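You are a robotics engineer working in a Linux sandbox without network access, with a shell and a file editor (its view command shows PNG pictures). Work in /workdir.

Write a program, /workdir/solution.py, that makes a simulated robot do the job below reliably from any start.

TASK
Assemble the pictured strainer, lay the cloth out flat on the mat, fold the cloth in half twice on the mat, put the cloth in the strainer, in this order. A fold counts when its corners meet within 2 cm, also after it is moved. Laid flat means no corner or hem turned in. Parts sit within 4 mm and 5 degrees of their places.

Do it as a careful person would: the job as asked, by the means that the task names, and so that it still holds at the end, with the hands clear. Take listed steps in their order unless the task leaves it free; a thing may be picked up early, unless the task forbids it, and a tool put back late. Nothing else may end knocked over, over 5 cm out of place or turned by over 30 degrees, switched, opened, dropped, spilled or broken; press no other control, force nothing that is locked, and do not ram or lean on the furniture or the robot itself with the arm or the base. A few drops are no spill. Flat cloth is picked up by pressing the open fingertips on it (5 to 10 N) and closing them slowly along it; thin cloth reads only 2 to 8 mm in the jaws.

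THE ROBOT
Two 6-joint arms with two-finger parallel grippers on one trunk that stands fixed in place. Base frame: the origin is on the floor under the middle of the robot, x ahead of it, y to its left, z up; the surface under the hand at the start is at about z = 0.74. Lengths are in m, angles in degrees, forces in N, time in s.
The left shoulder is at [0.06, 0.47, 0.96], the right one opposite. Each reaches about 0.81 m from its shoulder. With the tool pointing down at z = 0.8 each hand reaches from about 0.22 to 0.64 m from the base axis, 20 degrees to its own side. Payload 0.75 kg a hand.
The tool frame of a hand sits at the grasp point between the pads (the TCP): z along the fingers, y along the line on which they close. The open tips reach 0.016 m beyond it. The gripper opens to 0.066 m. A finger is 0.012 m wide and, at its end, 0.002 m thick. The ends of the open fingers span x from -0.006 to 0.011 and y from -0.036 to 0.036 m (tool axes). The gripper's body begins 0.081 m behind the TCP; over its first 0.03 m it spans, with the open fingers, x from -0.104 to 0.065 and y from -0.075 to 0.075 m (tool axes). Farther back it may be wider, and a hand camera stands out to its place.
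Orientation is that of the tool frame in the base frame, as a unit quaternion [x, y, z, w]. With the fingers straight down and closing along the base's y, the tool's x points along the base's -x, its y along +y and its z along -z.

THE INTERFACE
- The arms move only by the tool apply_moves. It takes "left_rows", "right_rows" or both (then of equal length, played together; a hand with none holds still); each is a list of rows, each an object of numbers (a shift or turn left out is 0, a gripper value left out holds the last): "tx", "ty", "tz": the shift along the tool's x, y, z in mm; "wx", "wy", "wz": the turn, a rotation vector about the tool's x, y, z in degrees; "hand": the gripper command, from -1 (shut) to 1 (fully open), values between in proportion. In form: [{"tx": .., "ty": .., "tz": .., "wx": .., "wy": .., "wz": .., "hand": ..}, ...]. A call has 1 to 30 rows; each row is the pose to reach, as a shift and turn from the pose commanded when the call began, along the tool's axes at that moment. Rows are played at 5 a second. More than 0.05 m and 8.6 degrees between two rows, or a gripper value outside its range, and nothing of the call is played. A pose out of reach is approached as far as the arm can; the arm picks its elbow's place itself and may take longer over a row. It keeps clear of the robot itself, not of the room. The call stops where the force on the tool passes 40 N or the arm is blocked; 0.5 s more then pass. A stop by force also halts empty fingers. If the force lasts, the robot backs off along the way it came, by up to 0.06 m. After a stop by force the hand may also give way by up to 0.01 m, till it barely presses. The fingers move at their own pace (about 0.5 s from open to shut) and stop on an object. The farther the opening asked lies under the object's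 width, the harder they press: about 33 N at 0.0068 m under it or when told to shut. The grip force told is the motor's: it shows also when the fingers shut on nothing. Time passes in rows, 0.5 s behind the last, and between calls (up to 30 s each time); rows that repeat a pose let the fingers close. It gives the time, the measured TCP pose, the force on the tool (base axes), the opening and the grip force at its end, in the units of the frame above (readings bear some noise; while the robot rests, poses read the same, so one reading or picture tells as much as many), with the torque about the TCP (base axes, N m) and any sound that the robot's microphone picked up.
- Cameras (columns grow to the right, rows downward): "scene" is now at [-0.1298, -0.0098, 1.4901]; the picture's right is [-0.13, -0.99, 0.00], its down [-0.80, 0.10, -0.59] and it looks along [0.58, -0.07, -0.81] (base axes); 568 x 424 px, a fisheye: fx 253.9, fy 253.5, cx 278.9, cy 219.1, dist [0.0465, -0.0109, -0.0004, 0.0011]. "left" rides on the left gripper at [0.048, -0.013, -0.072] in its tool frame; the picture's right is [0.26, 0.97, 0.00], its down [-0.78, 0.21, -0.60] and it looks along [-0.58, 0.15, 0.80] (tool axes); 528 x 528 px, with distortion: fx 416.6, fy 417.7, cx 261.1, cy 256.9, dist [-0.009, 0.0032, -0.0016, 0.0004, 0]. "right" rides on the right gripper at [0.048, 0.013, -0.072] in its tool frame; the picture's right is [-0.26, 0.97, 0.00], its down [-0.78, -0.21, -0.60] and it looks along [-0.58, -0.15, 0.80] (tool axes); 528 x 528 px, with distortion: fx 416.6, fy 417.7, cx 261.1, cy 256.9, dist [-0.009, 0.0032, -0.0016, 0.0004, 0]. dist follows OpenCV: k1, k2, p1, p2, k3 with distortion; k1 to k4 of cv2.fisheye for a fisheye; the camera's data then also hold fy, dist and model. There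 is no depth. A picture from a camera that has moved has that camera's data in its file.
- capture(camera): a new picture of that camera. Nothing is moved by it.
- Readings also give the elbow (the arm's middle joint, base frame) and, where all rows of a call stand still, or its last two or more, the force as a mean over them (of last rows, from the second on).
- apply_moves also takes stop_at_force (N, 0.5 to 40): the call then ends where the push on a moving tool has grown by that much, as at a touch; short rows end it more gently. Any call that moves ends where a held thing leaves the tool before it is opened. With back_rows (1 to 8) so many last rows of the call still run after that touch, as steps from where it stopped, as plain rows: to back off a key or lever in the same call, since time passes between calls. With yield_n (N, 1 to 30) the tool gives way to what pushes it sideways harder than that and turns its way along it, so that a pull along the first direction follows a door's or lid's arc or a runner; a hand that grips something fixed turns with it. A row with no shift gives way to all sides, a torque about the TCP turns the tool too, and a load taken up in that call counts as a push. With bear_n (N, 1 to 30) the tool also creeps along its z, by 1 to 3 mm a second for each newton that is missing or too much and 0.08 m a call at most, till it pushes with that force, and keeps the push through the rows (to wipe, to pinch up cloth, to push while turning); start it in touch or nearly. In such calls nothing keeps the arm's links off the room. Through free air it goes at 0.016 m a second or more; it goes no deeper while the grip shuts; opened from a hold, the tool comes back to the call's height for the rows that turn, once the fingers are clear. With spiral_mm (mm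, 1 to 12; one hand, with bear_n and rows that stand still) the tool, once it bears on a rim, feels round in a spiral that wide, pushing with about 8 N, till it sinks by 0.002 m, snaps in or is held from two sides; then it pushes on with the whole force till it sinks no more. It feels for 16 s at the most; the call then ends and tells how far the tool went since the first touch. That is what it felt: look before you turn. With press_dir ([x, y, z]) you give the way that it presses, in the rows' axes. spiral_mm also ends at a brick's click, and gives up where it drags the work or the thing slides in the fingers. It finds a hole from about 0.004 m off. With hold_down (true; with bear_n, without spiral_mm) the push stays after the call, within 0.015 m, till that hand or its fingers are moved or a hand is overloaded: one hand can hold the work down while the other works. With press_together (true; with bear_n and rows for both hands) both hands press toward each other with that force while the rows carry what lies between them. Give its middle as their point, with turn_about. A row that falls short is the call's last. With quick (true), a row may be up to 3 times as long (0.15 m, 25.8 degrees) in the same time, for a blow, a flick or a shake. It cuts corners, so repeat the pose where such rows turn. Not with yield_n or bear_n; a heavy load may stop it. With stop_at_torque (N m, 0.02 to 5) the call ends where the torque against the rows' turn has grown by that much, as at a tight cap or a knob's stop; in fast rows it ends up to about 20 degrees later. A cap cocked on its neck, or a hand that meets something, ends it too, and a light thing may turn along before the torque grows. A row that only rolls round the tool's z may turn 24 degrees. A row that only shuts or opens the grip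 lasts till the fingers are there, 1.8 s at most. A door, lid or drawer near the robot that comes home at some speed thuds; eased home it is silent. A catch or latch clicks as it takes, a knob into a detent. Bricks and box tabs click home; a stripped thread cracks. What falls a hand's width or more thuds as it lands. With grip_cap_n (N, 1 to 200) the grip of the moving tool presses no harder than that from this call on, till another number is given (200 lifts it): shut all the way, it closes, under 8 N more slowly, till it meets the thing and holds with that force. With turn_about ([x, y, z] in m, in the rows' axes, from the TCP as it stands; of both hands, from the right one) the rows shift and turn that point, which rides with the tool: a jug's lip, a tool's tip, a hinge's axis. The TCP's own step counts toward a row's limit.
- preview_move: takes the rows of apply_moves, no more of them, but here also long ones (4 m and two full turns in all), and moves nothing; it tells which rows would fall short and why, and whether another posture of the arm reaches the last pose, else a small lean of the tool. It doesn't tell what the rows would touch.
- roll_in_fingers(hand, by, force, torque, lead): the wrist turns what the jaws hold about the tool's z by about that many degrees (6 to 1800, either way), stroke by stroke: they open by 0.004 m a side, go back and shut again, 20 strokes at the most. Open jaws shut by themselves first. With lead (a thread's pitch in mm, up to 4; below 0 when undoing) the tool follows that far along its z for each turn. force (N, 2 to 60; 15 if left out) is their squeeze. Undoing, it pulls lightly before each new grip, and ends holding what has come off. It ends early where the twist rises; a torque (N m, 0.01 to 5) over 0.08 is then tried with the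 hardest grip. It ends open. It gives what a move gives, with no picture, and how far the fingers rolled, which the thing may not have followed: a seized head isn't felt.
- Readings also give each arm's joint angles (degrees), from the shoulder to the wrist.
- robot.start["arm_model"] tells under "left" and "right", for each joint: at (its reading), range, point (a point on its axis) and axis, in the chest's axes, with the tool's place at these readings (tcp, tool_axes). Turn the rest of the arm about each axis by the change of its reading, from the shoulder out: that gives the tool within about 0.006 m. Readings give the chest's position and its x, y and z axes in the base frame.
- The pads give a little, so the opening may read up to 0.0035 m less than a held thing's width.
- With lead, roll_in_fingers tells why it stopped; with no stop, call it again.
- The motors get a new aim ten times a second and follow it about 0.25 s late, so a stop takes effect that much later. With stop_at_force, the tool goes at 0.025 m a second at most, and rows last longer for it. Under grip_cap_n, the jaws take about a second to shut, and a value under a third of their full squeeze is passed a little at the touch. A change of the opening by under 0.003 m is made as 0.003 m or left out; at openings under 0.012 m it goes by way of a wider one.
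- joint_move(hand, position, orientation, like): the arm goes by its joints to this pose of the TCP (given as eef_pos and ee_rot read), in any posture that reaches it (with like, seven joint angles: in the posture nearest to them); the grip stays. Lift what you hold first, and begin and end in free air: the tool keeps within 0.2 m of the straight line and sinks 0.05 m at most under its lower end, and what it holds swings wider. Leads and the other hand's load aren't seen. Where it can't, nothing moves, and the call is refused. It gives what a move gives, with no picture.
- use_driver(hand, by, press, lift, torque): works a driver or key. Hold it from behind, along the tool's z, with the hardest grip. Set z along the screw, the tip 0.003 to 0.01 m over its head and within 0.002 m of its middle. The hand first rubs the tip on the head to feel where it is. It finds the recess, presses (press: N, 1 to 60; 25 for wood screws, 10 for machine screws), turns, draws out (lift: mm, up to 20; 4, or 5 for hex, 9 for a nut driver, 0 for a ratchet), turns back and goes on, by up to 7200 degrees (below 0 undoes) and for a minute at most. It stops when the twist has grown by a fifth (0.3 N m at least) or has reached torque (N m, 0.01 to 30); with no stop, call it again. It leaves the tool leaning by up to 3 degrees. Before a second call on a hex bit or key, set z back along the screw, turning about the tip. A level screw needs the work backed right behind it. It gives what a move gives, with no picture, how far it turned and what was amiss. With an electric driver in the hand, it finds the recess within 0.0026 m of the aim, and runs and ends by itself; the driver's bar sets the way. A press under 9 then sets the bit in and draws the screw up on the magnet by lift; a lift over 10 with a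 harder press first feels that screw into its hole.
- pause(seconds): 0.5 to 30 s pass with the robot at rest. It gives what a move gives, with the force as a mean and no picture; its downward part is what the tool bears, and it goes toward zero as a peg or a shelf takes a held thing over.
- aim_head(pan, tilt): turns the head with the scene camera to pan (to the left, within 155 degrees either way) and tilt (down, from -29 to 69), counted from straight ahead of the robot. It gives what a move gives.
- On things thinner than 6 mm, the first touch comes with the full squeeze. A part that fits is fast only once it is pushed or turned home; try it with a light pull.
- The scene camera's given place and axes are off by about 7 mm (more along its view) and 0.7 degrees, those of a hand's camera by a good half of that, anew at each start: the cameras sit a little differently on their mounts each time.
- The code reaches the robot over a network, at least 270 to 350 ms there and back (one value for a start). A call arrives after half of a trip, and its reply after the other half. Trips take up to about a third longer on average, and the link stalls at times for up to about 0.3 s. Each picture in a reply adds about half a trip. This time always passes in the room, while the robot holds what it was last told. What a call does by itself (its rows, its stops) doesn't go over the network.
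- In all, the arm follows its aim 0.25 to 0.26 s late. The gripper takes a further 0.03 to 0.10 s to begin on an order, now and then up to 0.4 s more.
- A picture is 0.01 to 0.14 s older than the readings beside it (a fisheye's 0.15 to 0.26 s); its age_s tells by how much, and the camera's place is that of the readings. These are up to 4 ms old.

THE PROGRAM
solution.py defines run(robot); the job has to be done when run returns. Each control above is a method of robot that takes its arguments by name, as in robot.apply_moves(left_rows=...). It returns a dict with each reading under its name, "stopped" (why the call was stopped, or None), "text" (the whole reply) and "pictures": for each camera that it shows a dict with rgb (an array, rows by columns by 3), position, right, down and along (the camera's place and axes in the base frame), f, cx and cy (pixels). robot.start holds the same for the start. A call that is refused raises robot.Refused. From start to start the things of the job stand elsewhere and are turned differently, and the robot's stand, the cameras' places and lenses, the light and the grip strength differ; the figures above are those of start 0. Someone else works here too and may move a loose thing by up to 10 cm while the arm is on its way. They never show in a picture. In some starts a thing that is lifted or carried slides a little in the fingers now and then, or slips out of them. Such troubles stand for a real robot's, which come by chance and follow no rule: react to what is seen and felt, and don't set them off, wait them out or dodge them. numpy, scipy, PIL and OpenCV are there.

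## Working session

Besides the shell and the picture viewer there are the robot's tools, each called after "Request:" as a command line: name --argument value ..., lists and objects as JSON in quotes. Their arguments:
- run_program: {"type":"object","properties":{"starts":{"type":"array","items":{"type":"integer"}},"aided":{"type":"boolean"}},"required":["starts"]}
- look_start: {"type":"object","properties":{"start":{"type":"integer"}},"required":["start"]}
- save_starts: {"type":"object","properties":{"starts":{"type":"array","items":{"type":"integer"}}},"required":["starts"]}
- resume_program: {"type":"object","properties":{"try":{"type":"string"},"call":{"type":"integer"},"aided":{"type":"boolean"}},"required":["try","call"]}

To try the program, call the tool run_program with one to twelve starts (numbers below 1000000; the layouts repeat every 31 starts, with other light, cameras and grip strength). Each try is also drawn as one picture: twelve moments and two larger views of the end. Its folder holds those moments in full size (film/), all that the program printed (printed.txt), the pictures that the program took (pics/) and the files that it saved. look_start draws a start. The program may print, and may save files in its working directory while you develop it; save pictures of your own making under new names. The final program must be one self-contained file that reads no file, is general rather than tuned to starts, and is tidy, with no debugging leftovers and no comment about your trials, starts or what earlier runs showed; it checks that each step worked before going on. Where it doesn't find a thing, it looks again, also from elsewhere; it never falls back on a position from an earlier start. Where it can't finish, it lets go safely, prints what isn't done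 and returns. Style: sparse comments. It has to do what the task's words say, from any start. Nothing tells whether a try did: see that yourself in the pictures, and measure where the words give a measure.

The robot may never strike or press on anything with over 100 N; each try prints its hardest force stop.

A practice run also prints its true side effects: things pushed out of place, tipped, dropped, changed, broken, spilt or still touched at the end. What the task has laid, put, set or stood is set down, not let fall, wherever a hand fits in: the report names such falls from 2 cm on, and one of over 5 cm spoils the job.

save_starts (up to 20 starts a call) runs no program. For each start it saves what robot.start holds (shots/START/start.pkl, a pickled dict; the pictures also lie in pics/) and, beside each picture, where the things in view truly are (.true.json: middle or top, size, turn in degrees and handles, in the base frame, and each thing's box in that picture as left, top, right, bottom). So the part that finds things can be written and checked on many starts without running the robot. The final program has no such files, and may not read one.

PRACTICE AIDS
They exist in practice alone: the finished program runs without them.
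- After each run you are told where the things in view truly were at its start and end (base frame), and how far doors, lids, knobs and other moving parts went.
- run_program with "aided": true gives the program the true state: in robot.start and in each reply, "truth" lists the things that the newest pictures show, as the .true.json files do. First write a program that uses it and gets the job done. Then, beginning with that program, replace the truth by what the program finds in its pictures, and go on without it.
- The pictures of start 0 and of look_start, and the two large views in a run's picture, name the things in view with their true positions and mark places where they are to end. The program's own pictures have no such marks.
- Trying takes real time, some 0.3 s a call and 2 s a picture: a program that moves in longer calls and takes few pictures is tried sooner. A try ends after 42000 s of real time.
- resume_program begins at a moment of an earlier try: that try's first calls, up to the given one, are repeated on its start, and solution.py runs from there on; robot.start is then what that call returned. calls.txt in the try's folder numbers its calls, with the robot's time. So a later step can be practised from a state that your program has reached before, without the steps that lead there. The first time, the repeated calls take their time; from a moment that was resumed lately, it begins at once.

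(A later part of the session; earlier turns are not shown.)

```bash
            DBG['calls'].append((name, k, {a: (b if a != 'pictures' else {c: {x: y for x, y in p.items() if x != 'rgb'} for c, p in b.items()}) for a, b in r.items()}))
            if 'sound' in r['text'] or 'heard' in r['text']:
                dbg('SOUND', [l for l in r['text'].split('\n') if 'sound' in l or 'heard' in l])
            return r
        return call


def recorded(fn):
    def run(robot):
        t0 = time.process_time()
        try:
            fn(Recorder(robot))
        except BaseException:
            dbg(traceback.format_exc())
            raise
        finally:
            dbg('cpu', time.process_time() - t0)
            if not os.environ.get('DBGLOG'):
                pickle.dump((robot.start, DBG['calls'], DBG['notes']), open('log.pkl', 'wb'))
    return run

E
cat > build.py <<'E'
"""build.py MAIN [final]: concatenates src/ with the given main into solution.py"""
import sys,glob,re
main=sys.argv[1]; final=len(sys.argv)>2
parts=[f for f in sorted(glob.glob('/workdir/src/[0-8]*.py')) if not(final and 'dbg' in f)]+[main]
s=''.join(open(f).read() for f in parts)
if final: s=''.join(l for l in s.splitlines(True) if not l.rstrip().endswith('# DBG')); s=re.sub(r'\n{4,}','\n\n\n',s).rstrip()+'\n'
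else: s+='\n\nrun = recorded(run)\n'
open('/workdir/solution.py','w').write(s); compile(s,'solution.py','exec')
E
cat > replay.py <<'E'
"""replay.py RUN_DIR [draw]: runs solution.py on the logged replies of a try"""
import sys,os,pickle,glob,cv2,numpy as np,runpy,shutil
class End(BaseException): pass
class Fake:
    class Refused(Exception): pass
    def __init__(s,d):
        s.start,s.calls,s.notes=pickle.load(open(d+'/log.pkl','rb')); s.i=0
        s.pics=[f for f in sorted(glob.glob(d+'/pics/*.png'),key=lambda f:int(os.path.basename(f).split('_')[0])) if not os.path.basename(f).startswith('000_')]
        n=sum(len(c[2]['pictures']) for c in s.calls if not isinstance(c[2],str)); s.pics=s.pics[len(s.pics)-n:]; s.k=0
    def __getattr__(s,name):
        def call(**k):
            if s.i>=len(s.calls) or s.calls[s.i][0]!=name: raise End(f'replay ends at call {s.i}')
            r=s.calls[s.i][2]; s.i+=1
            if isinstance(r,str): raise s.Refused(r)
            r=dict(r); r['pictures']={c:dict(p) for c,p in r['pictures'].items()}
            for c,p in r['pictures'].items():
                assert c in s.pics[s.k]; p['rgb']=cv2.imread(s.pics[s.k])[...,::-1].copy(); s.k+=1
            return r
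        return call
def module(path='/workdir/solution.py'):
    os.environ.setdefault('DBGLOG','/dev/stdout')
    import importlib.util
    sp=importlib.util.spec_from_file_location('sol',path); m=importlib.util.module_from_spec(sp); sp.loader.exec_module(m); return m
if __name__=='__main__':
    if len(sys.argv)>2:
        shutil.rmtree('/workdir/draw',ignore_errors=True); os.makedirs('/workdir/draw'); os.environ['DRAW']='/workdir/draw'
    try: module().run(Fake(sys.argv[1]))
    except End as e: print(e)
E
mkdir -p exp; cat > exp/e1.py <<'E'

def run(robot):
    rig = Rig(robot)
    mat = calibrate(rig)
    dbg('true mat', truth('mat'))
    rng = np.random.default_rng(0)
    arm = rig.right
    d = mat[:3, 3] + [-0.055, -0.325, 0]
    rig.travel({arm: arm.viewpoint(at(d, 0.79), tool_down(0, -18), 0.36)}); rig.look(arm)
    for dy, lean, dist in ((0.05, 5, 0.38), (-0.05, 15, 0.36), (0.15, 15, 0.36)):
        rig.travel({arm: arm.viewpoint(at(d + [0.24, dy, 0], 0.76), tool_down(0, lean), dist)}); rig.look(arm)
    for i in range(6):
        T = pose(at(d + [rng.uniform(-.08, .12), rng.uniform(-.05, .05), 0], 0.87), tool_down(90))
        rig.travel({arm: shifted(T, UP * 0.04)})
        rig.move(arm, T, step=0.015)
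        out = [difference(arm.tool(), T) * ([1000] * 3 + [57.3] * 3)]
        for k in range(4):
            if rig.settle([arm], 0.0007, 0.35, 1): break
            out.append(difference(arm.tool(), T) * ([1000] * 3 + [57.3] * 3))
        dbg(*[np.round(o, 1) for o in out], 'end', np.round(difference(arm.tool(), T) * ([1000] * 3 + [57.3] * 3), 1))
    rig.park()
    rig.look()
    arm = rig.left
    s = np.array(truth('strainer')[0]['centre'])
    rig.travel({arm: arm.viewpoint(at(s, 0.776), tool_down(0, -18), 0.34)}); rig.look(arm)
    rig.travel({arm: arm.viewpoint(at(s, 0.776), tool_down(90, 10), 0.30)}); rig.look(arm)
    rig.park()
E
python3 build.py exp/e1.py; python3 - <<'E'
from replay import *
m=module(); st=pickle.load(open('shots/0/start.pkl','rb'))
import time
for n in ('left','right'):
    a=m.Arm(n,st); rng=np.random.default_rng(0); bad=0;t=time.time()
    for i in range(500):
        q=np.radians([rng.uniform(-20,80),rng.uniform(-20,62),rng.uniform(40,140),rng.uniform(-70,70),rng.uniform(15,115),rng.uniform(-170,170)])
        T=a.tool(q)
        if T[2,2]>-0.3 or np.hypot(*(a.chain(q)[1][4]-a.shoulder)[:2])<0.15: continue
        r=a.reach(T)
        if r is None or np.abs(r-q).max()>0.01: bad+=1; print(np.degrees(q).round(),r)
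    print(n,bad,time.time()-t)
    for my in (-.05,.1):
        out=[]
        for dx, dy, yaw, lean, sideways, distance in m.CALIBRATION_VIEWS:
            for inward in np.arange(0, 0.2, 0.02):
                target = np.array([.453,my,.744]) + [dx, dy * a.side, 0]; target -= m.toward(a.bearing(target)) * inward
                look = a.bearing(target) + yaw * a.side
                T = a.viewpoint(target, m.turn(m.toward(look) * np.radians(-sideways * a.side)) @ m.tool_down(look, lean), distance)
                if a.reach(T,margin=6) is not None: break
            print(my,round(inward,2),T[:3,3].round(2),np.degrees(a.reach(T)).round())
E
```

```text
left 0 0.4590182304382324
-0.05 0.0 [0.32 0.08 1.04] [57. 18. 70. -0. 87.  4.]
-0.05 0.02 [0.36 0.08 0.96] [ 54.  44.  44.  -6. 109. -53.]
-0.05 0.1 [0.35 0.03 0.93] [ 60.  50.  37.  -8. 106.  58.]
-0.05 0.0 [0.31 0.04 0.85] [ 63.  24. 103. -14.  31.  27.]
-0.05 0.14 [0.32 0.04 0.95] [ 54.  50.  35.  13. 114. 100.]
-0.05 0.16 [0.43 0.15 0.93] [ 45.  49.  42. -11. 111. -94.]
-0.05 0.04 [0.33 0.07 0.9 ] [ 56.  56.  36.   1. 116.   1.]
-0.05 0.06 [0.48 0.16 0.95] [ 28.  48.  42.  24. 105. -53.]
0.1 0.0 [0.3  0.21 1.04] [48. -4. 99. -0. 80.  6.]
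0.1 0.0 [0.37 0.22 0.96] [ 41.  21.  82.  -6.  93. -52.]
0.1 0.0 [0.43 0.1  0.93] [ 48.  52.  33.  -8. 108.  58.]
0.1 0.0 [0.3  0.17 0.85] [ 55.   6. 130. -22.  21.  38.]
0.1 0.02 [0.41 0.1  0.95] [ 42.  53.  28.  13. 117. 100.]
0.1 0.06 [0.5  0.23 0.93] [ 33.  51.  38. -11. 113. -94.]
0.1 0.0 [0.36 0.18 0.9 ] [43. 36. 73.  1. 99.  1.]
0.1 0.0 [0.49 0.27 0.95] [ 16.  35.  65.  23.  96. -59.]
right 0 0.42851948738098145
-0.05 0.0 [ 0.3  -0.17  1.04] [51.  2. 91. -0. 81.  5.]
-0.05 0.0 [ 0.37 -0.17  0.96] [ 46.  29.  71.  -6.  98. -52.]
-0.05 0.04 [ 0.39 -0.08  0.93] [ 53.  47.  42.  -8. 104.  58.]
-0.05 0.0 [ 0.3  -0.13  0.85] [ 58.  12. 122. -19.  24.  34.]
-0.05 0.06 [ 0.37 -0.07  0.95] [ 47.  51.  33.  13. 115. 100.]
-0.05 0.08 [ 0.48 -0.19  0.93] [ 37.  55.  30. -11. 117. -95.]
-0.05 0.0 [ 0.36 -0.13  0.9 ] [ 48.  44.  59.   1. 106.   1.]
-0.05 0.0 [ 0.5  -0.22  0.95] [ 21.  43.  50.  23. 102. -55.]
0.1 0.0 [ 0.32 -0.04  1.04] [59. 27. 55. -0. 93.  4.]
0.1 0.06 [ 0.34 -0.07  0.96] [ 57.  44.  43.  -6. 110. -54.]
0.1 0.14 [ 0.32 -0.02  0.93] [ 63.  49.  40.  -8. 105.  58.]
0.1 0.0 [0.31 0.01 0.85] [ 65.  30.  91. -11.  35.  24.]
0.1 0.18 [ 0.3  -0.03  0.95] [ 57.  50.  34.  13. 114. 100.]
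0.1 0.18 [ 0.43 -0.12  0.93] [ 48.  56.  27. -11. 118. -95.]
0.1 0.08 [ 0.31 -0.05  0.9 ] [ 59.  56.  35.   1. 117.   1.]
0.1 0.1 [ 0.46 -0.14  0.95] [ 31.  48.  42.  24. 105. -53.]
```

```bash
cd /workdir && ls -la . src exp runs && cat src/10_core.py src/20_arm.py
```

```text
.:
total 136
drwxr-xr-x  9 agent agent  4096 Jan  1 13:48 .
drwxr-xr-x 22 root  root   4096 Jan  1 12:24 ..
-rw-r--r--  1 agent agent  1625 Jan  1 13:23 an1.py
-rw-r--r--  1 agent agent  1313 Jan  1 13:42 an2.py
-rw-r--r--  1 agent agent  1518 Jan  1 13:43 an3.py
-rw-r--r--  1 agent agent  2534 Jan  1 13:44 an4.py
-rw-r--r--  1 agent agent  5325 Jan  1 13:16 ba.py
-rw-r--r--  1 agent agent   528 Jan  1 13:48 build.py
drwxr-xr-x  2 agent agent  4096 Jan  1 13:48 exp
-rw-r--r--  1 agent agent  1683 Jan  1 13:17 fit1.py
-rw-r--r--  1 agent agent  2076 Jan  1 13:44 fit2.py
-rw-r--r--  1 agent agent  2404 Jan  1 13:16 geo.py
-rw-r--r--  1 agent agent   596 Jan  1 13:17 kin.py
-rw-r--r--  1 agent agent   894 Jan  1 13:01 mont.py
drwxr-xr-x  2 agent agent  4096 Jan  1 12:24 pics
-rw-r--r--  1 agent agent  1597 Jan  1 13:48 replay.py
drwxr-xr-x 13 agent agent  4096 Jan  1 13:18 runs
drwxr-xr-x 18 agent agent  4096 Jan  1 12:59 shots
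-rw-r--r--  1 agent agent   239 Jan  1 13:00 show_truth.py
-rw-r--r--  1 agent agent 37415 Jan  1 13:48 solution.py
drwxr-xr-x  2 agent agent  4096 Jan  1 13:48 src
drwxr-xr-x  3 agent agent  4096 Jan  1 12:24 start0
drwxr-xr-x  2 agent agent  4096 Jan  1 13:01 v
-rw-r--r--  1 agent agent  3441 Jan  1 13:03 x_base.py

exp:
total 12
drwxr-xr-x 2 agent agent 4096 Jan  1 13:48 .
drwxr-xr-x 9 agent agent 4096 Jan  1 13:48 ..
-rw-r--r-- 1 agent agent 1330 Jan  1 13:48 e1.py

runs:
total 52
drwxr-xr-x 13 agent agent 4096 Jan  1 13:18 .
drwxr-xr-x  9 agent agent 4096 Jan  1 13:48 ..
drwxr-xr-x  4 agent agent 4096 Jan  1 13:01 002_start0
drwxr-xr-x  4 agent agent 4096 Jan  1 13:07 003_start0
drwxr-xr-x  4 agent agent 4096 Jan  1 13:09 004_start1
drwxr-xr-x  4 agent agent 4096 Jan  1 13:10 004_start2
drwxr-xr-x  4 agent agent 4096 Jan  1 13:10 004_start3
drwxr-xr-x  4 agent agent 4096 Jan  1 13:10 004_start5
drwxr-xr-x  4 agent agent 4096 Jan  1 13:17 005_start0
drwxr-xr-x  4 agent agent 4096 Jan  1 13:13 005_start1
drwxr-xr-x  4 agent agent 4096 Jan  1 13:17 005_start4
drwxr-xr-x  4 agent agent 4096 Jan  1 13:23 006_start0
drwxr-xr-x  4 agent agent 4096 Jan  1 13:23 006_start4

src:
total 48
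drwxr-xr-x 2 agent agent  4096 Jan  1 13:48 .
drwxr-xr-x 9 agent agent  4096 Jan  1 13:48 ..
-rw-r--r-- 1 agent agent  7041 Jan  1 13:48 10_core.py
-rw-r--r-- 1 agent agent 13543 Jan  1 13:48 20_arm.py
-rw-r--r-- 1 agent agent 11969 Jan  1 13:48 30_fit.py
-rw-r--r-- 1 agent agent  3510 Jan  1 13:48 85_dbg.py
"""Assemble the strainer, lay the cloth flat, fold it twice and put it in the strainer."""
import itertools

import cv2
import numpy as np
from scipy.ndimage import map_coordinates
from scipy.spatial.transform import Rotation

TABLE = 0.74
MAT_TOP = TABLE + 0.004
UP = np.array([0.0, 0.0, 1.0])


class Failed(Exception):
    """A step that could not be completed."""


# ---------------------------------------------------------------- geometry

def unit(v):
    v = np.asarray(v, float)
    return v / np.maximum(np.linalg.norm(v, axis=-1, keepdims=True), 1e-12)


def norm(v):
    return np.linalg.norm(v, axis=-1)


def turn(rotvec):
    return cv2.Rodrigues(np.asarray(rotvec, float))[0]


def rotvec(R):
    return Rotation.from_matrix(R).as_rotvec()


def spin(degrees):
    return turn(UP * np.radians(degrees))


def heading(v):
    return np.degrees(np.arctan2(v[1], v[0]))


def toward(degrees):
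    return spin(degrees)[:, 0]


def wrap(degrees, period=360):
    return (degrees + period / 2) % period - period / 2


def at(p, z):
    return np.array([p[0], p[1], z], float)


def pose(p, R=np.eye(3)):
    T = np.eye(4)
    T[:3, :3], T[:3, 3] = R, p
    return T


def apply(T, points):
    return np.asarray(points, float) @ T[:3, :3].T + T[:3, 3]


def inverse(T):
    return pose(-T[:3, :3].T @ T[:3, 3], T[:3, :3].T)


def shifted(T, v):
    return pose(T[:3, 3] + v, T[:3, :3])


def nudged(T, x):
    """T shifted by x[:3] and turned about its own origin by x[3:], in base axes."""
    return pose(T[:3, 3] + x[:3], turn(x[3:]) @ T[:3, :3])


def difference(A, B):
    """The nudge that takes B to A."""
    return np.r_[A[:3, 3] - B[:3, 3], rotvec(A[:3, :3] @ B[:3, :3].T)]


def orthonormal(M):
    U, _, V = np.linalg.svd(np.asarray(M, float))
    return U @ V


def tool_down(yaw, lean=0.0, lean_heading=None):
    """Fingers down, the hand camera looking along yaw; the tips then swung by lean toward lean_heading."""
    axis = np.cross(toward(yaw if lean_heading is None else lean_heading), UP)
    return turn(axis * np.radians(lean)) @ spin(yaw) @ np.diag([-1.0, 1.0, -1.0])


def least_squares(residuals, x, scale=1.0, steps=5):
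    """Gauss-Newton with Cauchy weights; x is in units of its prior spread about zero."""
    x = np.array(x, float)
    for _ in range(steps):
        r = residuals(x)
        J = np.stack([(residuals(x + 1e-3 * e) - r) / 1e-3 for e in np.eye(len(x))], 1)
        w = 1 / (1 + (r / scale) ** 2)
        x -= np.linalg.solve(J.T @ (J * w[:, None]) + np.eye(len(x)), J.T @ (w * r) + x)
    return x


def disc(radius):
    size = 2 * int(round(radius)) + 1
    return cv2.getStructuringElement(cv2.MORPH_ELLIPSE, (size, size))


def blur(image, sigma):
    return cv2.GaussianBlur(np.asarray(image, np.float32), (0, 0), sigma)


def largest(mask):
    count, labels, stats, _ = cv2.connectedComponentsWithStats(mask.astype(np.uint8))
    if count < 2:
        return np.zeros(mask.shape, bool)
    return labels == 1 + np.argmax(stats[1:, cv2.CC_STAT_AREA])


# ---------------------------------------------------------------- pictures

class View:
    """One picture with its lens, its pose T and colour features."""

    def __init__(self, picture, balance, hidden=None):
        self.raw = np.asarray(picture['rgb'])[..., :3]
        axes = np.array([picture['right'], picture['down'], picture['along']]).T
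        self.given = self.T = pose(picture['position'], orthonormal(axes))
        self.f = np.array([picture['f'], picture.get('fy', picture['f'])])
        self.c = np.array([picture['cx'], picture['cy']])
        self.dist = np.array(picture['dist'], float)
        self.fisheye = picture['model'] == 'fisheye'
        self.hidden = np.zeros(self.raw.shape[:2], bool) if hidden is None else hidden
        self.develop(balance)

    def develop(self, balance):
        self.rgb = self.raw.astype(np.float32) * np.float32(balance)
        logs = np.log(blur(self.rgb, 0.5 if self.fisheye else 0.8) + 4)
        self.red = logs[..., 0] - logs[..., 1]
        self.blue = logs[..., 2] - logs[..., 1]
        self.light = logs[..., 1]
        self.dark = self.raw.max(2) < 55

    @property
    def eye(self):
        return self.T[:3, 3]

    def project(self, points):
        X = (np.asarray(points, float) - self.eye) @ self.T[:3, :3]
        d = self.dist
        if self.fisheye:
            r = np.hypot(X[..., 0], X[..., 1]) + 1e-12
            t = np.arctan2(r, X[..., 2])
            gain = t * np.polyval([d[3], d[2], d[1], d[0], 1], t * t) / r
            return X[..., :2] * gain[..., None] * self.f + self.c
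        z = np.maximum(X[..., 2], 1e-3)
        x, y = X[..., 0] / z, X[..., 1] / z
        r2 = np.minimum(x * x + y * y, 2)
        k = np.polyval([d[4], d[1], d[0], 1], r2)
        u = x * k + 2 * d[2] * x * y + d[3] * (r2 + 2 * x * x)
        v = y * k + 2 * d[3] * x * y + d[2] * (r2 + 2 * y * y)
        return np.stack([u, v], -1) * self.f + self.c

    def own_rays(self, pixels):
        K = np.array([[self.f[0], 0, self.c[0]], [0, self.f[1], self.c[1]], [0, 0, 1]])
        undistort = cv2.fisheye.undistortPoints if self.fisheye else cv2.undistortPoints
        flat = undistort(np.asarray(pixels, float).reshape(-1, 1, 2), K, self.dist).reshape(-1, 2)
        return np.c_[flat, np.ones(len(flat))]

    def land(self, own_rays, z):
        rays = own_rays @ self.T[:3, :3].T
        return self.eye + rays * ((z - self.eye[2]) / rays[:, 2])[:, None]

    @staticmethod
    def sample(image, pixels, outside=0.0):
        return map_coordinates(np.asarray(image, np.float32), [pixels[..., 1], pixels[..., 0]], order=1, cval=outside)


class Plan:
    """A level grid onto which pictures are mapped; rows run along x, columns along y."""

    def __init__(self, centre, half_x, half_y, step):
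        self.step = step
        self.origin = np.array([centre[0] - half_x, centre[1] - half_y])
        self.z = centre[2]
        self.shape = (int(round(2 * half_x / step)) + 1, int(round(2 * half_y / step)) + 1)
        self.points = self.place(np.stack(np.indices(self.shape), -1))

    def place(self, cells):
        xy = self.origin + np.asarray(cells) * self.step
        return np.concatenate([xy, np.full(xy.shape[:-1] + (1,), self.z)], -1)

    def cell(self, points):
        return (np.asarray(points)[..., :2] - self.origin) / self.step

    def map(self, view, *images):
        """The images on the grid, and last where the view sees it."""
        uv = view.project(self.points).astype(np.float32)
        maps = [cv2.remap(np.asarray(i, np.float32), uv, None, cv2.INTER_LINEAR) for i in images + (~view.hidden,)]
        return maps[:-1] + [maps[-1] > 0.99]

    def read(self, image, points):
        return View.sample(image, self.cell(points)[..., ::-1])

    def box(self, mask):
        """Middle, side lengths and heading of the smallest rectangle round the mask."""
        centre, size, angle = cv2.minAreaRect(np.argwhere(mask).astype(np.float32))
        return self.place(centre), np.array(size) * self.step, angle


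# ---------------------------------------------------------------- arms

JOINTS = [0, 1, 3, 4, 5, 6]
FULL_OPEN = 0.066
TIP = 0.016
# The soft joints: spring rates, sag per N m of gravity torque and half the friction band.
STIFFNESS = np.array([43.0, 265.0, 227.0, 10.4, 37.0, 10.4])
SAG = np.radians([0.0, 0.19, 0.22, 1.6, 0.6, 0.0])
BAND = np.radians([0.17, 0.52, 0.36, 0.25, 0.13, 0.2])
# Spread of the unknown errors: the arm's base pose, the joints' zeros and the camera's mount.
ERROR_SPREAD = np.r_[[0.005] * 3, [0.01] * 3, [0.015] * 3, [0.05] * 3, [0.003] * 3, [0.005] * 3]


class Arm:
    """Kinematics, calibration and command state of one arm. Joint angles are as the motors read them."""

    def __init__(self, name, start):
        model = start['arm_model'][name]
        chest = np.array(start['chest position'])
        self.name = name
        self.side = 1 if name == 'left' else -1
        self.home = np.radians(model['at'])[JOINTS]
        self.limits = np.radians(model['range'])[JOINTS]
        self.points = np.array(model['point'])[JOINTS] + chest
        self.axes = unit(np.array(model['axis'])[JOINTS])
        self.tcp = pose(np.array(model['tcp']) + chest, orthonormal(np.array(model['tool_axes']).T))
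        self.shoulder = self.points[1]
        self.given_mount = inverse(self.tcp) @ View(start['pictures'][name], 1).given
        self.set_errors(np.zeros(18))
        self.q = self.goal = self.home.copy()
        self.aim = None
        self.lost = True
        self.way = np.zeros(6)
        self.bias = np.zeros(6)
        self.width = start[name + '_width']
        self.balance = np.ones(3)
        self.fingers = None

    def set_errors(self, errors):
        self.base = nudged(pose(self.shoulder), errors[:6]) @ pose(-self.shoulder)
        self.zeros = errors[6:12]
        self.mount = nudged(self.given_mount, errors[12:])

    def chain(self, q):
        R, t = np.eye(3), np.zeros(3)
        points, axes = np.empty((6, 3)), np.empty((6, 3))
        for i in range(6):
            points[i], axes[i] = R @ self.points[i] + t, R @ self.axes[i]
            Q = turn(axes[i] * (q[i] - self.home[i]))
            R, t = Q @ R, Q @ (t - points[i]) + points[i]
        return pose(t, R) @ self.tcp, points, axes

    def jacobian(self, q):
        T, points, axes = self.chain(q)
        return T, np.r_[np.cross(axes, T[:3, 3] - points).T, axes.T]

    def solve(self, target, q):
        """Joint angles that put the nominal chain at the target, or None."""
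        for _ in range(30):
            T, J = self.jacobian(q)
            error = difference(target, T)
            if np.abs(error).max() < 2e-5:
                return q
            step = np.linalg.solve(J.T @ J + 1e-6 * np.eye(6), J.T @ error)
            q = q + step * min(1, 0.6 / np.abs(step).max())
        return None

    def tool(self, q=None):
        """Where the tool truly is."""
        return self.base @ self.chain((self.q if q is None else q) + self.zeros)[0]

    def reach(self, T, near=None, margin=3.0):
        """Joint angles for a true tool pose, with the elbow up and clear of limits and singularities, or None."""
        target = inverse(self.base) @ T
        wrist = apply(target, [0, 0, -norm(self.points[4] - self.tcp[:3, 3])]) - self.shoulder
        if norm(wrist) > norm(self.points[2] - self.shoulder) + norm(self.points[4] - self.points[2]):
            return None
        if near is None:
            q = np.radians([heading(wrist) * self.axes[0, 2], 20, 95, 0, 50, 0])
            seed, _, axes = self.chain(q)
            q[5] = difference(target, seed)[3:] @ axes[5]
        else:
            q = near + self.zeros
        q = self.solve(target, q)
        if q is None:
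            return None
        q = wrap(q, 2 * np.pi) - self.zeros
        low = np.maximum(self.limits[:, 0], np.radians([-180, -180, 22, -110, 8, -180]))
        high = np.minimum(self.limits[:, 1], np.radians([180, 180, 165, 110, 180, 180]))
        return q if np.all((q > low + np.radians(margin)) & (q < high - np.radians(margin))) else None

    def command(self, q, force):
        """The joint command that brings the arm to q against gravity and friction, and pushes with force."""
        T, points, axes = self.chain(q)
        masses = [((points[1] + points[2]) / 2, 0.8, 1), ((points[2] + points[4]) / 2, 0.7, 2),
                  (points[4] + 0.09 * T[:3, 2], 0.6, 5)]
        gravity = sum((np.cross(p - points, -9.8 * m * UP) * axes).sum(1) * (np.arange(6) <= last)
                      for p, m, last in masses)
        torque = np.cross(axes, T[:3, 3] - points) @ force
        return q - SAG * gravity + BAND * self.way + self.bias + torque / STIFFNESS

    def read(self, reply):
        q = np.radians(reply[self.name + '_joint angles'])[JOINTS]
        T, J = self.jacobian(q)
        error = np.array(reply[self.name + '_eef_pos']) - T[:3, 3]
        self.q = q + J[:3].T @ np.linalg.solve(J[:3] @ J[:3].T + 0.01 * np.eye(3), error)
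        self.width = reply[self.name + '_width']
        self.grip_force = reply[self.name + '_grasp_force']

    def bearing(self, p):
        return heading(np.asarray(p) - self.shoulder)

    def viewpoint(self, target, R, distance, pixel_row=-0.2):
        """The tool pose from which the hand camera sees the target, a little off the fingers' side of the picture."""
        ray = R @ self.mount[:3, :3] @ unit([0, pixel_row, 1])
        return pose(target - ray * distance - R @ self.mount[:3, 3], R)


class Rig:
    """The robot: both arms, in true poses, and the cameras."""

    def __init__(self, robot):
        self.robot = robot
        self.left, self.right = self.arms = Arm('left', robot.start), Arm('right', robot.start)
        self.scene_error = np.zeros(6)
        self.scene_balance = np.ones(3)
        self.stopped = None

    def other(self, arm):
        return self.right if arm is self.left else self.left

    def take(self, reply):
        for arm in self.arms:
            arm.read(reply)
        self.stopped = reply['stopped']

    def look(self, arm=None):
        """A picture of the arm's hand camera, or of the scene camera."""
        name = arm.name if arm else 'scene'
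        picture = self.robot.capture(camera=name)['pictures'][name]
        if arm is None:
            view = View(picture, self.scene_balance)
            view.T = nudged(view.given, self.scene_error)
        else:
            view = View(picture, arm.balance, arm.fingers)
            q = arm.solve(view.given @ inverse(arm.given_mount), arm.q)
            view.q = arm.q = arm.q if q is None else q
            view.T = arm.tool() @ arm.mount
        view.arm = arm
        dbg_view(view)  # DBG
        return view

    def rest(self, seconds):
        self.take(self.robot.pause(seconds=seconds))

    def sync(self, arm, q):
        """Go to q by a joint move, after which the commanded pose is known."""
        arm.way, arm.bias = np.sign(q - arm.q), np.zeros(6)
        aim = arm.command(q, np.zeros(3))
        T = arm.chain(aim)[0]
        self.take(self.robot.joint_move(hand=arm.name, position=T[:3, 3].tolist(),
                                        orientation=Rotation.from_matrix(T[:3, :3]).as_quat().tolist(),
                                        like=np.insert(np.degrees(aim), 2, 0.0).tolist()))
        arm.goal, arm.aim, arm.lost = q, aim, False

    def play(self, paths, widths=None, forces=None, **options):
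        """Follow joint paths of equal length. Widths and forces may be given per arm, as one value or one per row."""
        count = len(next(iter(paths.values())))
        aims, grips = {}, {}
        for arm, path in paths.items():
            push = np.broadcast_to((forces or {}).get(arm, np.zeros(3)), (count, 3))
            aims[arm] = [arm.aim]
            for before, q, force in zip([arm.goal] + list(path), path, push):
                arm.way = np.where(np.abs(q - before) > np.radians(0.03), np.sign(q - before), arm.way)
                aims[arm].append(arm.command(q, force))
            if (widths or {}).get(arm) is not None:
                grips[arm] = np.broadcast_to(widths[arm], count)
            arm.goal = path[-1]
        rows = []
        for i in range(count):
            steps = [difference(arm.chain(a[i + 1])[0], arm.chain(a[i])[0]) for arm, a in aims.items()]
            parts = int(max(max(norm(s[:3]) / 0.048, np.degrees(norm(s[3:])) / 8.3) for s in steps)) + 1
            rows += [(i, {arm: a[i] + (a[i + 1] - a[i]) * k / parts for arm, a in aims.items()})
                     for k in range(1, parts + 1)]
        for first in range(0, len(rows), 30):
            batch = rows[first:first + 30]
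            call = {arm.name + '_rows': [self.row(arm, row[arm], grips[arm][i] if arm in grips else None)
                                         for i, row in batch] for arm in paths}
            self.take(self.robot.apply_moves(**call, **options))
            for arm in paths:
                arm.aim = batch[-1][1][arm]
            dbg_play(self, paths, forces, first + 30 >= len(rows))  # DBG
            if self.stopped:
                for arm in paths:
                    arm.goal, arm.lost, arm.bias = arm.q, True, np.zeros(6)
                    arm.aim = arm.command(arm.q, np.zeros(3))
                return False
        return True

    @staticmethod
    def row(arm, aim, width):
        step = inverse(arm.chain(arm.aim)[0]) @ arm.chain(aim)[0]
        values = np.r_[step[:3, 3] * 1000, np.degrees(rotvec(step[:3, :3]))]
        row = dict(zip(('tx', 'ty', 'tz', 'wx', 'wy', 'wz'), values.tolist()))
        if width is not None:
            row['hand'] = float(np.clip(2 * width / FULL_OPEN - 1, -1, 1))
        return row

    @staticmethod
    def lines(routes, step):
        """Joint paths along straight lines through each arm's poses, all arms passing them together."""
        paths = {arm: [arm.goal] for arm in routes}
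        for leg in zip(*routes.values()):
            starts = [arm.tool(paths[arm][-1]) for arm in routes]
            moves = [difference(T, S) for T, S in zip(leg, starts)]
            count = int(max(max(norm(m[:3]) / step, np.degrees(norm(m[3:])) / 7) for m in moves)) + 1
            for arm, S, m in zip(routes, starts, moves):
                for k in range(1, count + 1):
                    q = arm.reach(nudged(S, m * k / count), paths[arm][-1], margin=0)
                    if q is None or np.abs(q - paths[arm][-1]).max() > 1:
                        raise Failed(f'the {arm.name} arm does not reach its way')
                    paths[arm].append(q)
        return {arm: path[1:] for arm, path in paths.items()}

    def follow(self, routes, step=0.035, **options):
        for arm in routes:
            arm.bias = arm.bias * 0.5
        return self.play(self.lines(routes, step), **options)

    def move(self, arm, *poses, step=0.035, width=None, force=np.zeros(3), **options):
        return self.follow({arm: poses}, step, widths={arm: width}, forces={arm: force}, **options)

    def travel(self, goals, width=None):
        """Free moves by the joints; a low hand rises on the way so as to pass over the things on the table."""
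        paths = {}
        for arm, T in goals.items():
            q = arm.reach(T, margin=0)
            if q is None:
                raise Failed(f'the {arm.name} arm does not reach its goal')
            if arm.aim is None:
                self.sync(arm, q)
            elif arm.lost:
                self.sync(arm, arm.q)
            paths[arm], arm.bias = q, np.zeros(6)
        count = 1
        for arm, q in paths.items():
            marks = [arm.tool(arm.goal + (q - arm.goal) * t) for t in np.linspace(0, 1, 9)]
            moves = np.array([difference(b, a) for a, b in zip(marks, marks[1:])])
            count = max(count, int(8 * max(norm(moves[:, :3]).max() / 0.044, np.degrees(norm(moves[:, 3:]).max()) / 7.8)) + 1)
        return self.play({arm: np.linspace(arm.goal, q, count + 1)[1:] for arm, q in paths.items()},
                         widths={arm: width for arm in paths})

    def settle(self, arms, tolerance=0.001, turn_tolerance=0.5, tries=4):
        """Correct what sag and friction have left between the arms and their goals."""
        for _ in range(tries):
            off = [arm for arm in arms if not self.arrived(arm, tolerance, turn_tolerance)]
            if not off:
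                return True
            for arm in off:
                error = arm.goal - arm.q
                error[np.abs(error) < np.radians([0.05, 0.05, 0.05, 0.12, 0.08, 0.25])] = 0
                arm.way = np.where(error * arm.way > 0, arm.way, np.where(error == 0, arm.way, np.sign(error) * 0.7))
                arm.bias = arm.bias + np.clip(error, -0.04, 0.04)
            self.play({arm: [arm.goal] for arm in off})
        return all(self.arrived(arm, tolerance, turn_tolerance) for arm in arms)

    @staticmethod
    def arrived(arm, tolerance, turn_tolerance):
        error = difference(arm.tool(arm.goal), arm.tool())
        return norm(error[:3]) < tolerance and np.degrees(norm(error[3:])) < turn_tolerance

    def grip(self, arms, width, force=np.zeros(3), **options):
        return self.play({arm: [arm.goal] for arm in arms}, {arm: width for arm in arms},
                         {arm: force for arm in arms}, **options)

    @staticmethod
    def parked(arm):
        return pose([0.34, 0.56 * arm.side, 0.98], tool_down(0))

    def park(self, *arms):
        self.travel({arm: self.parked(arm) for arm in arms or self.arms}, FULL_OPEN)
```

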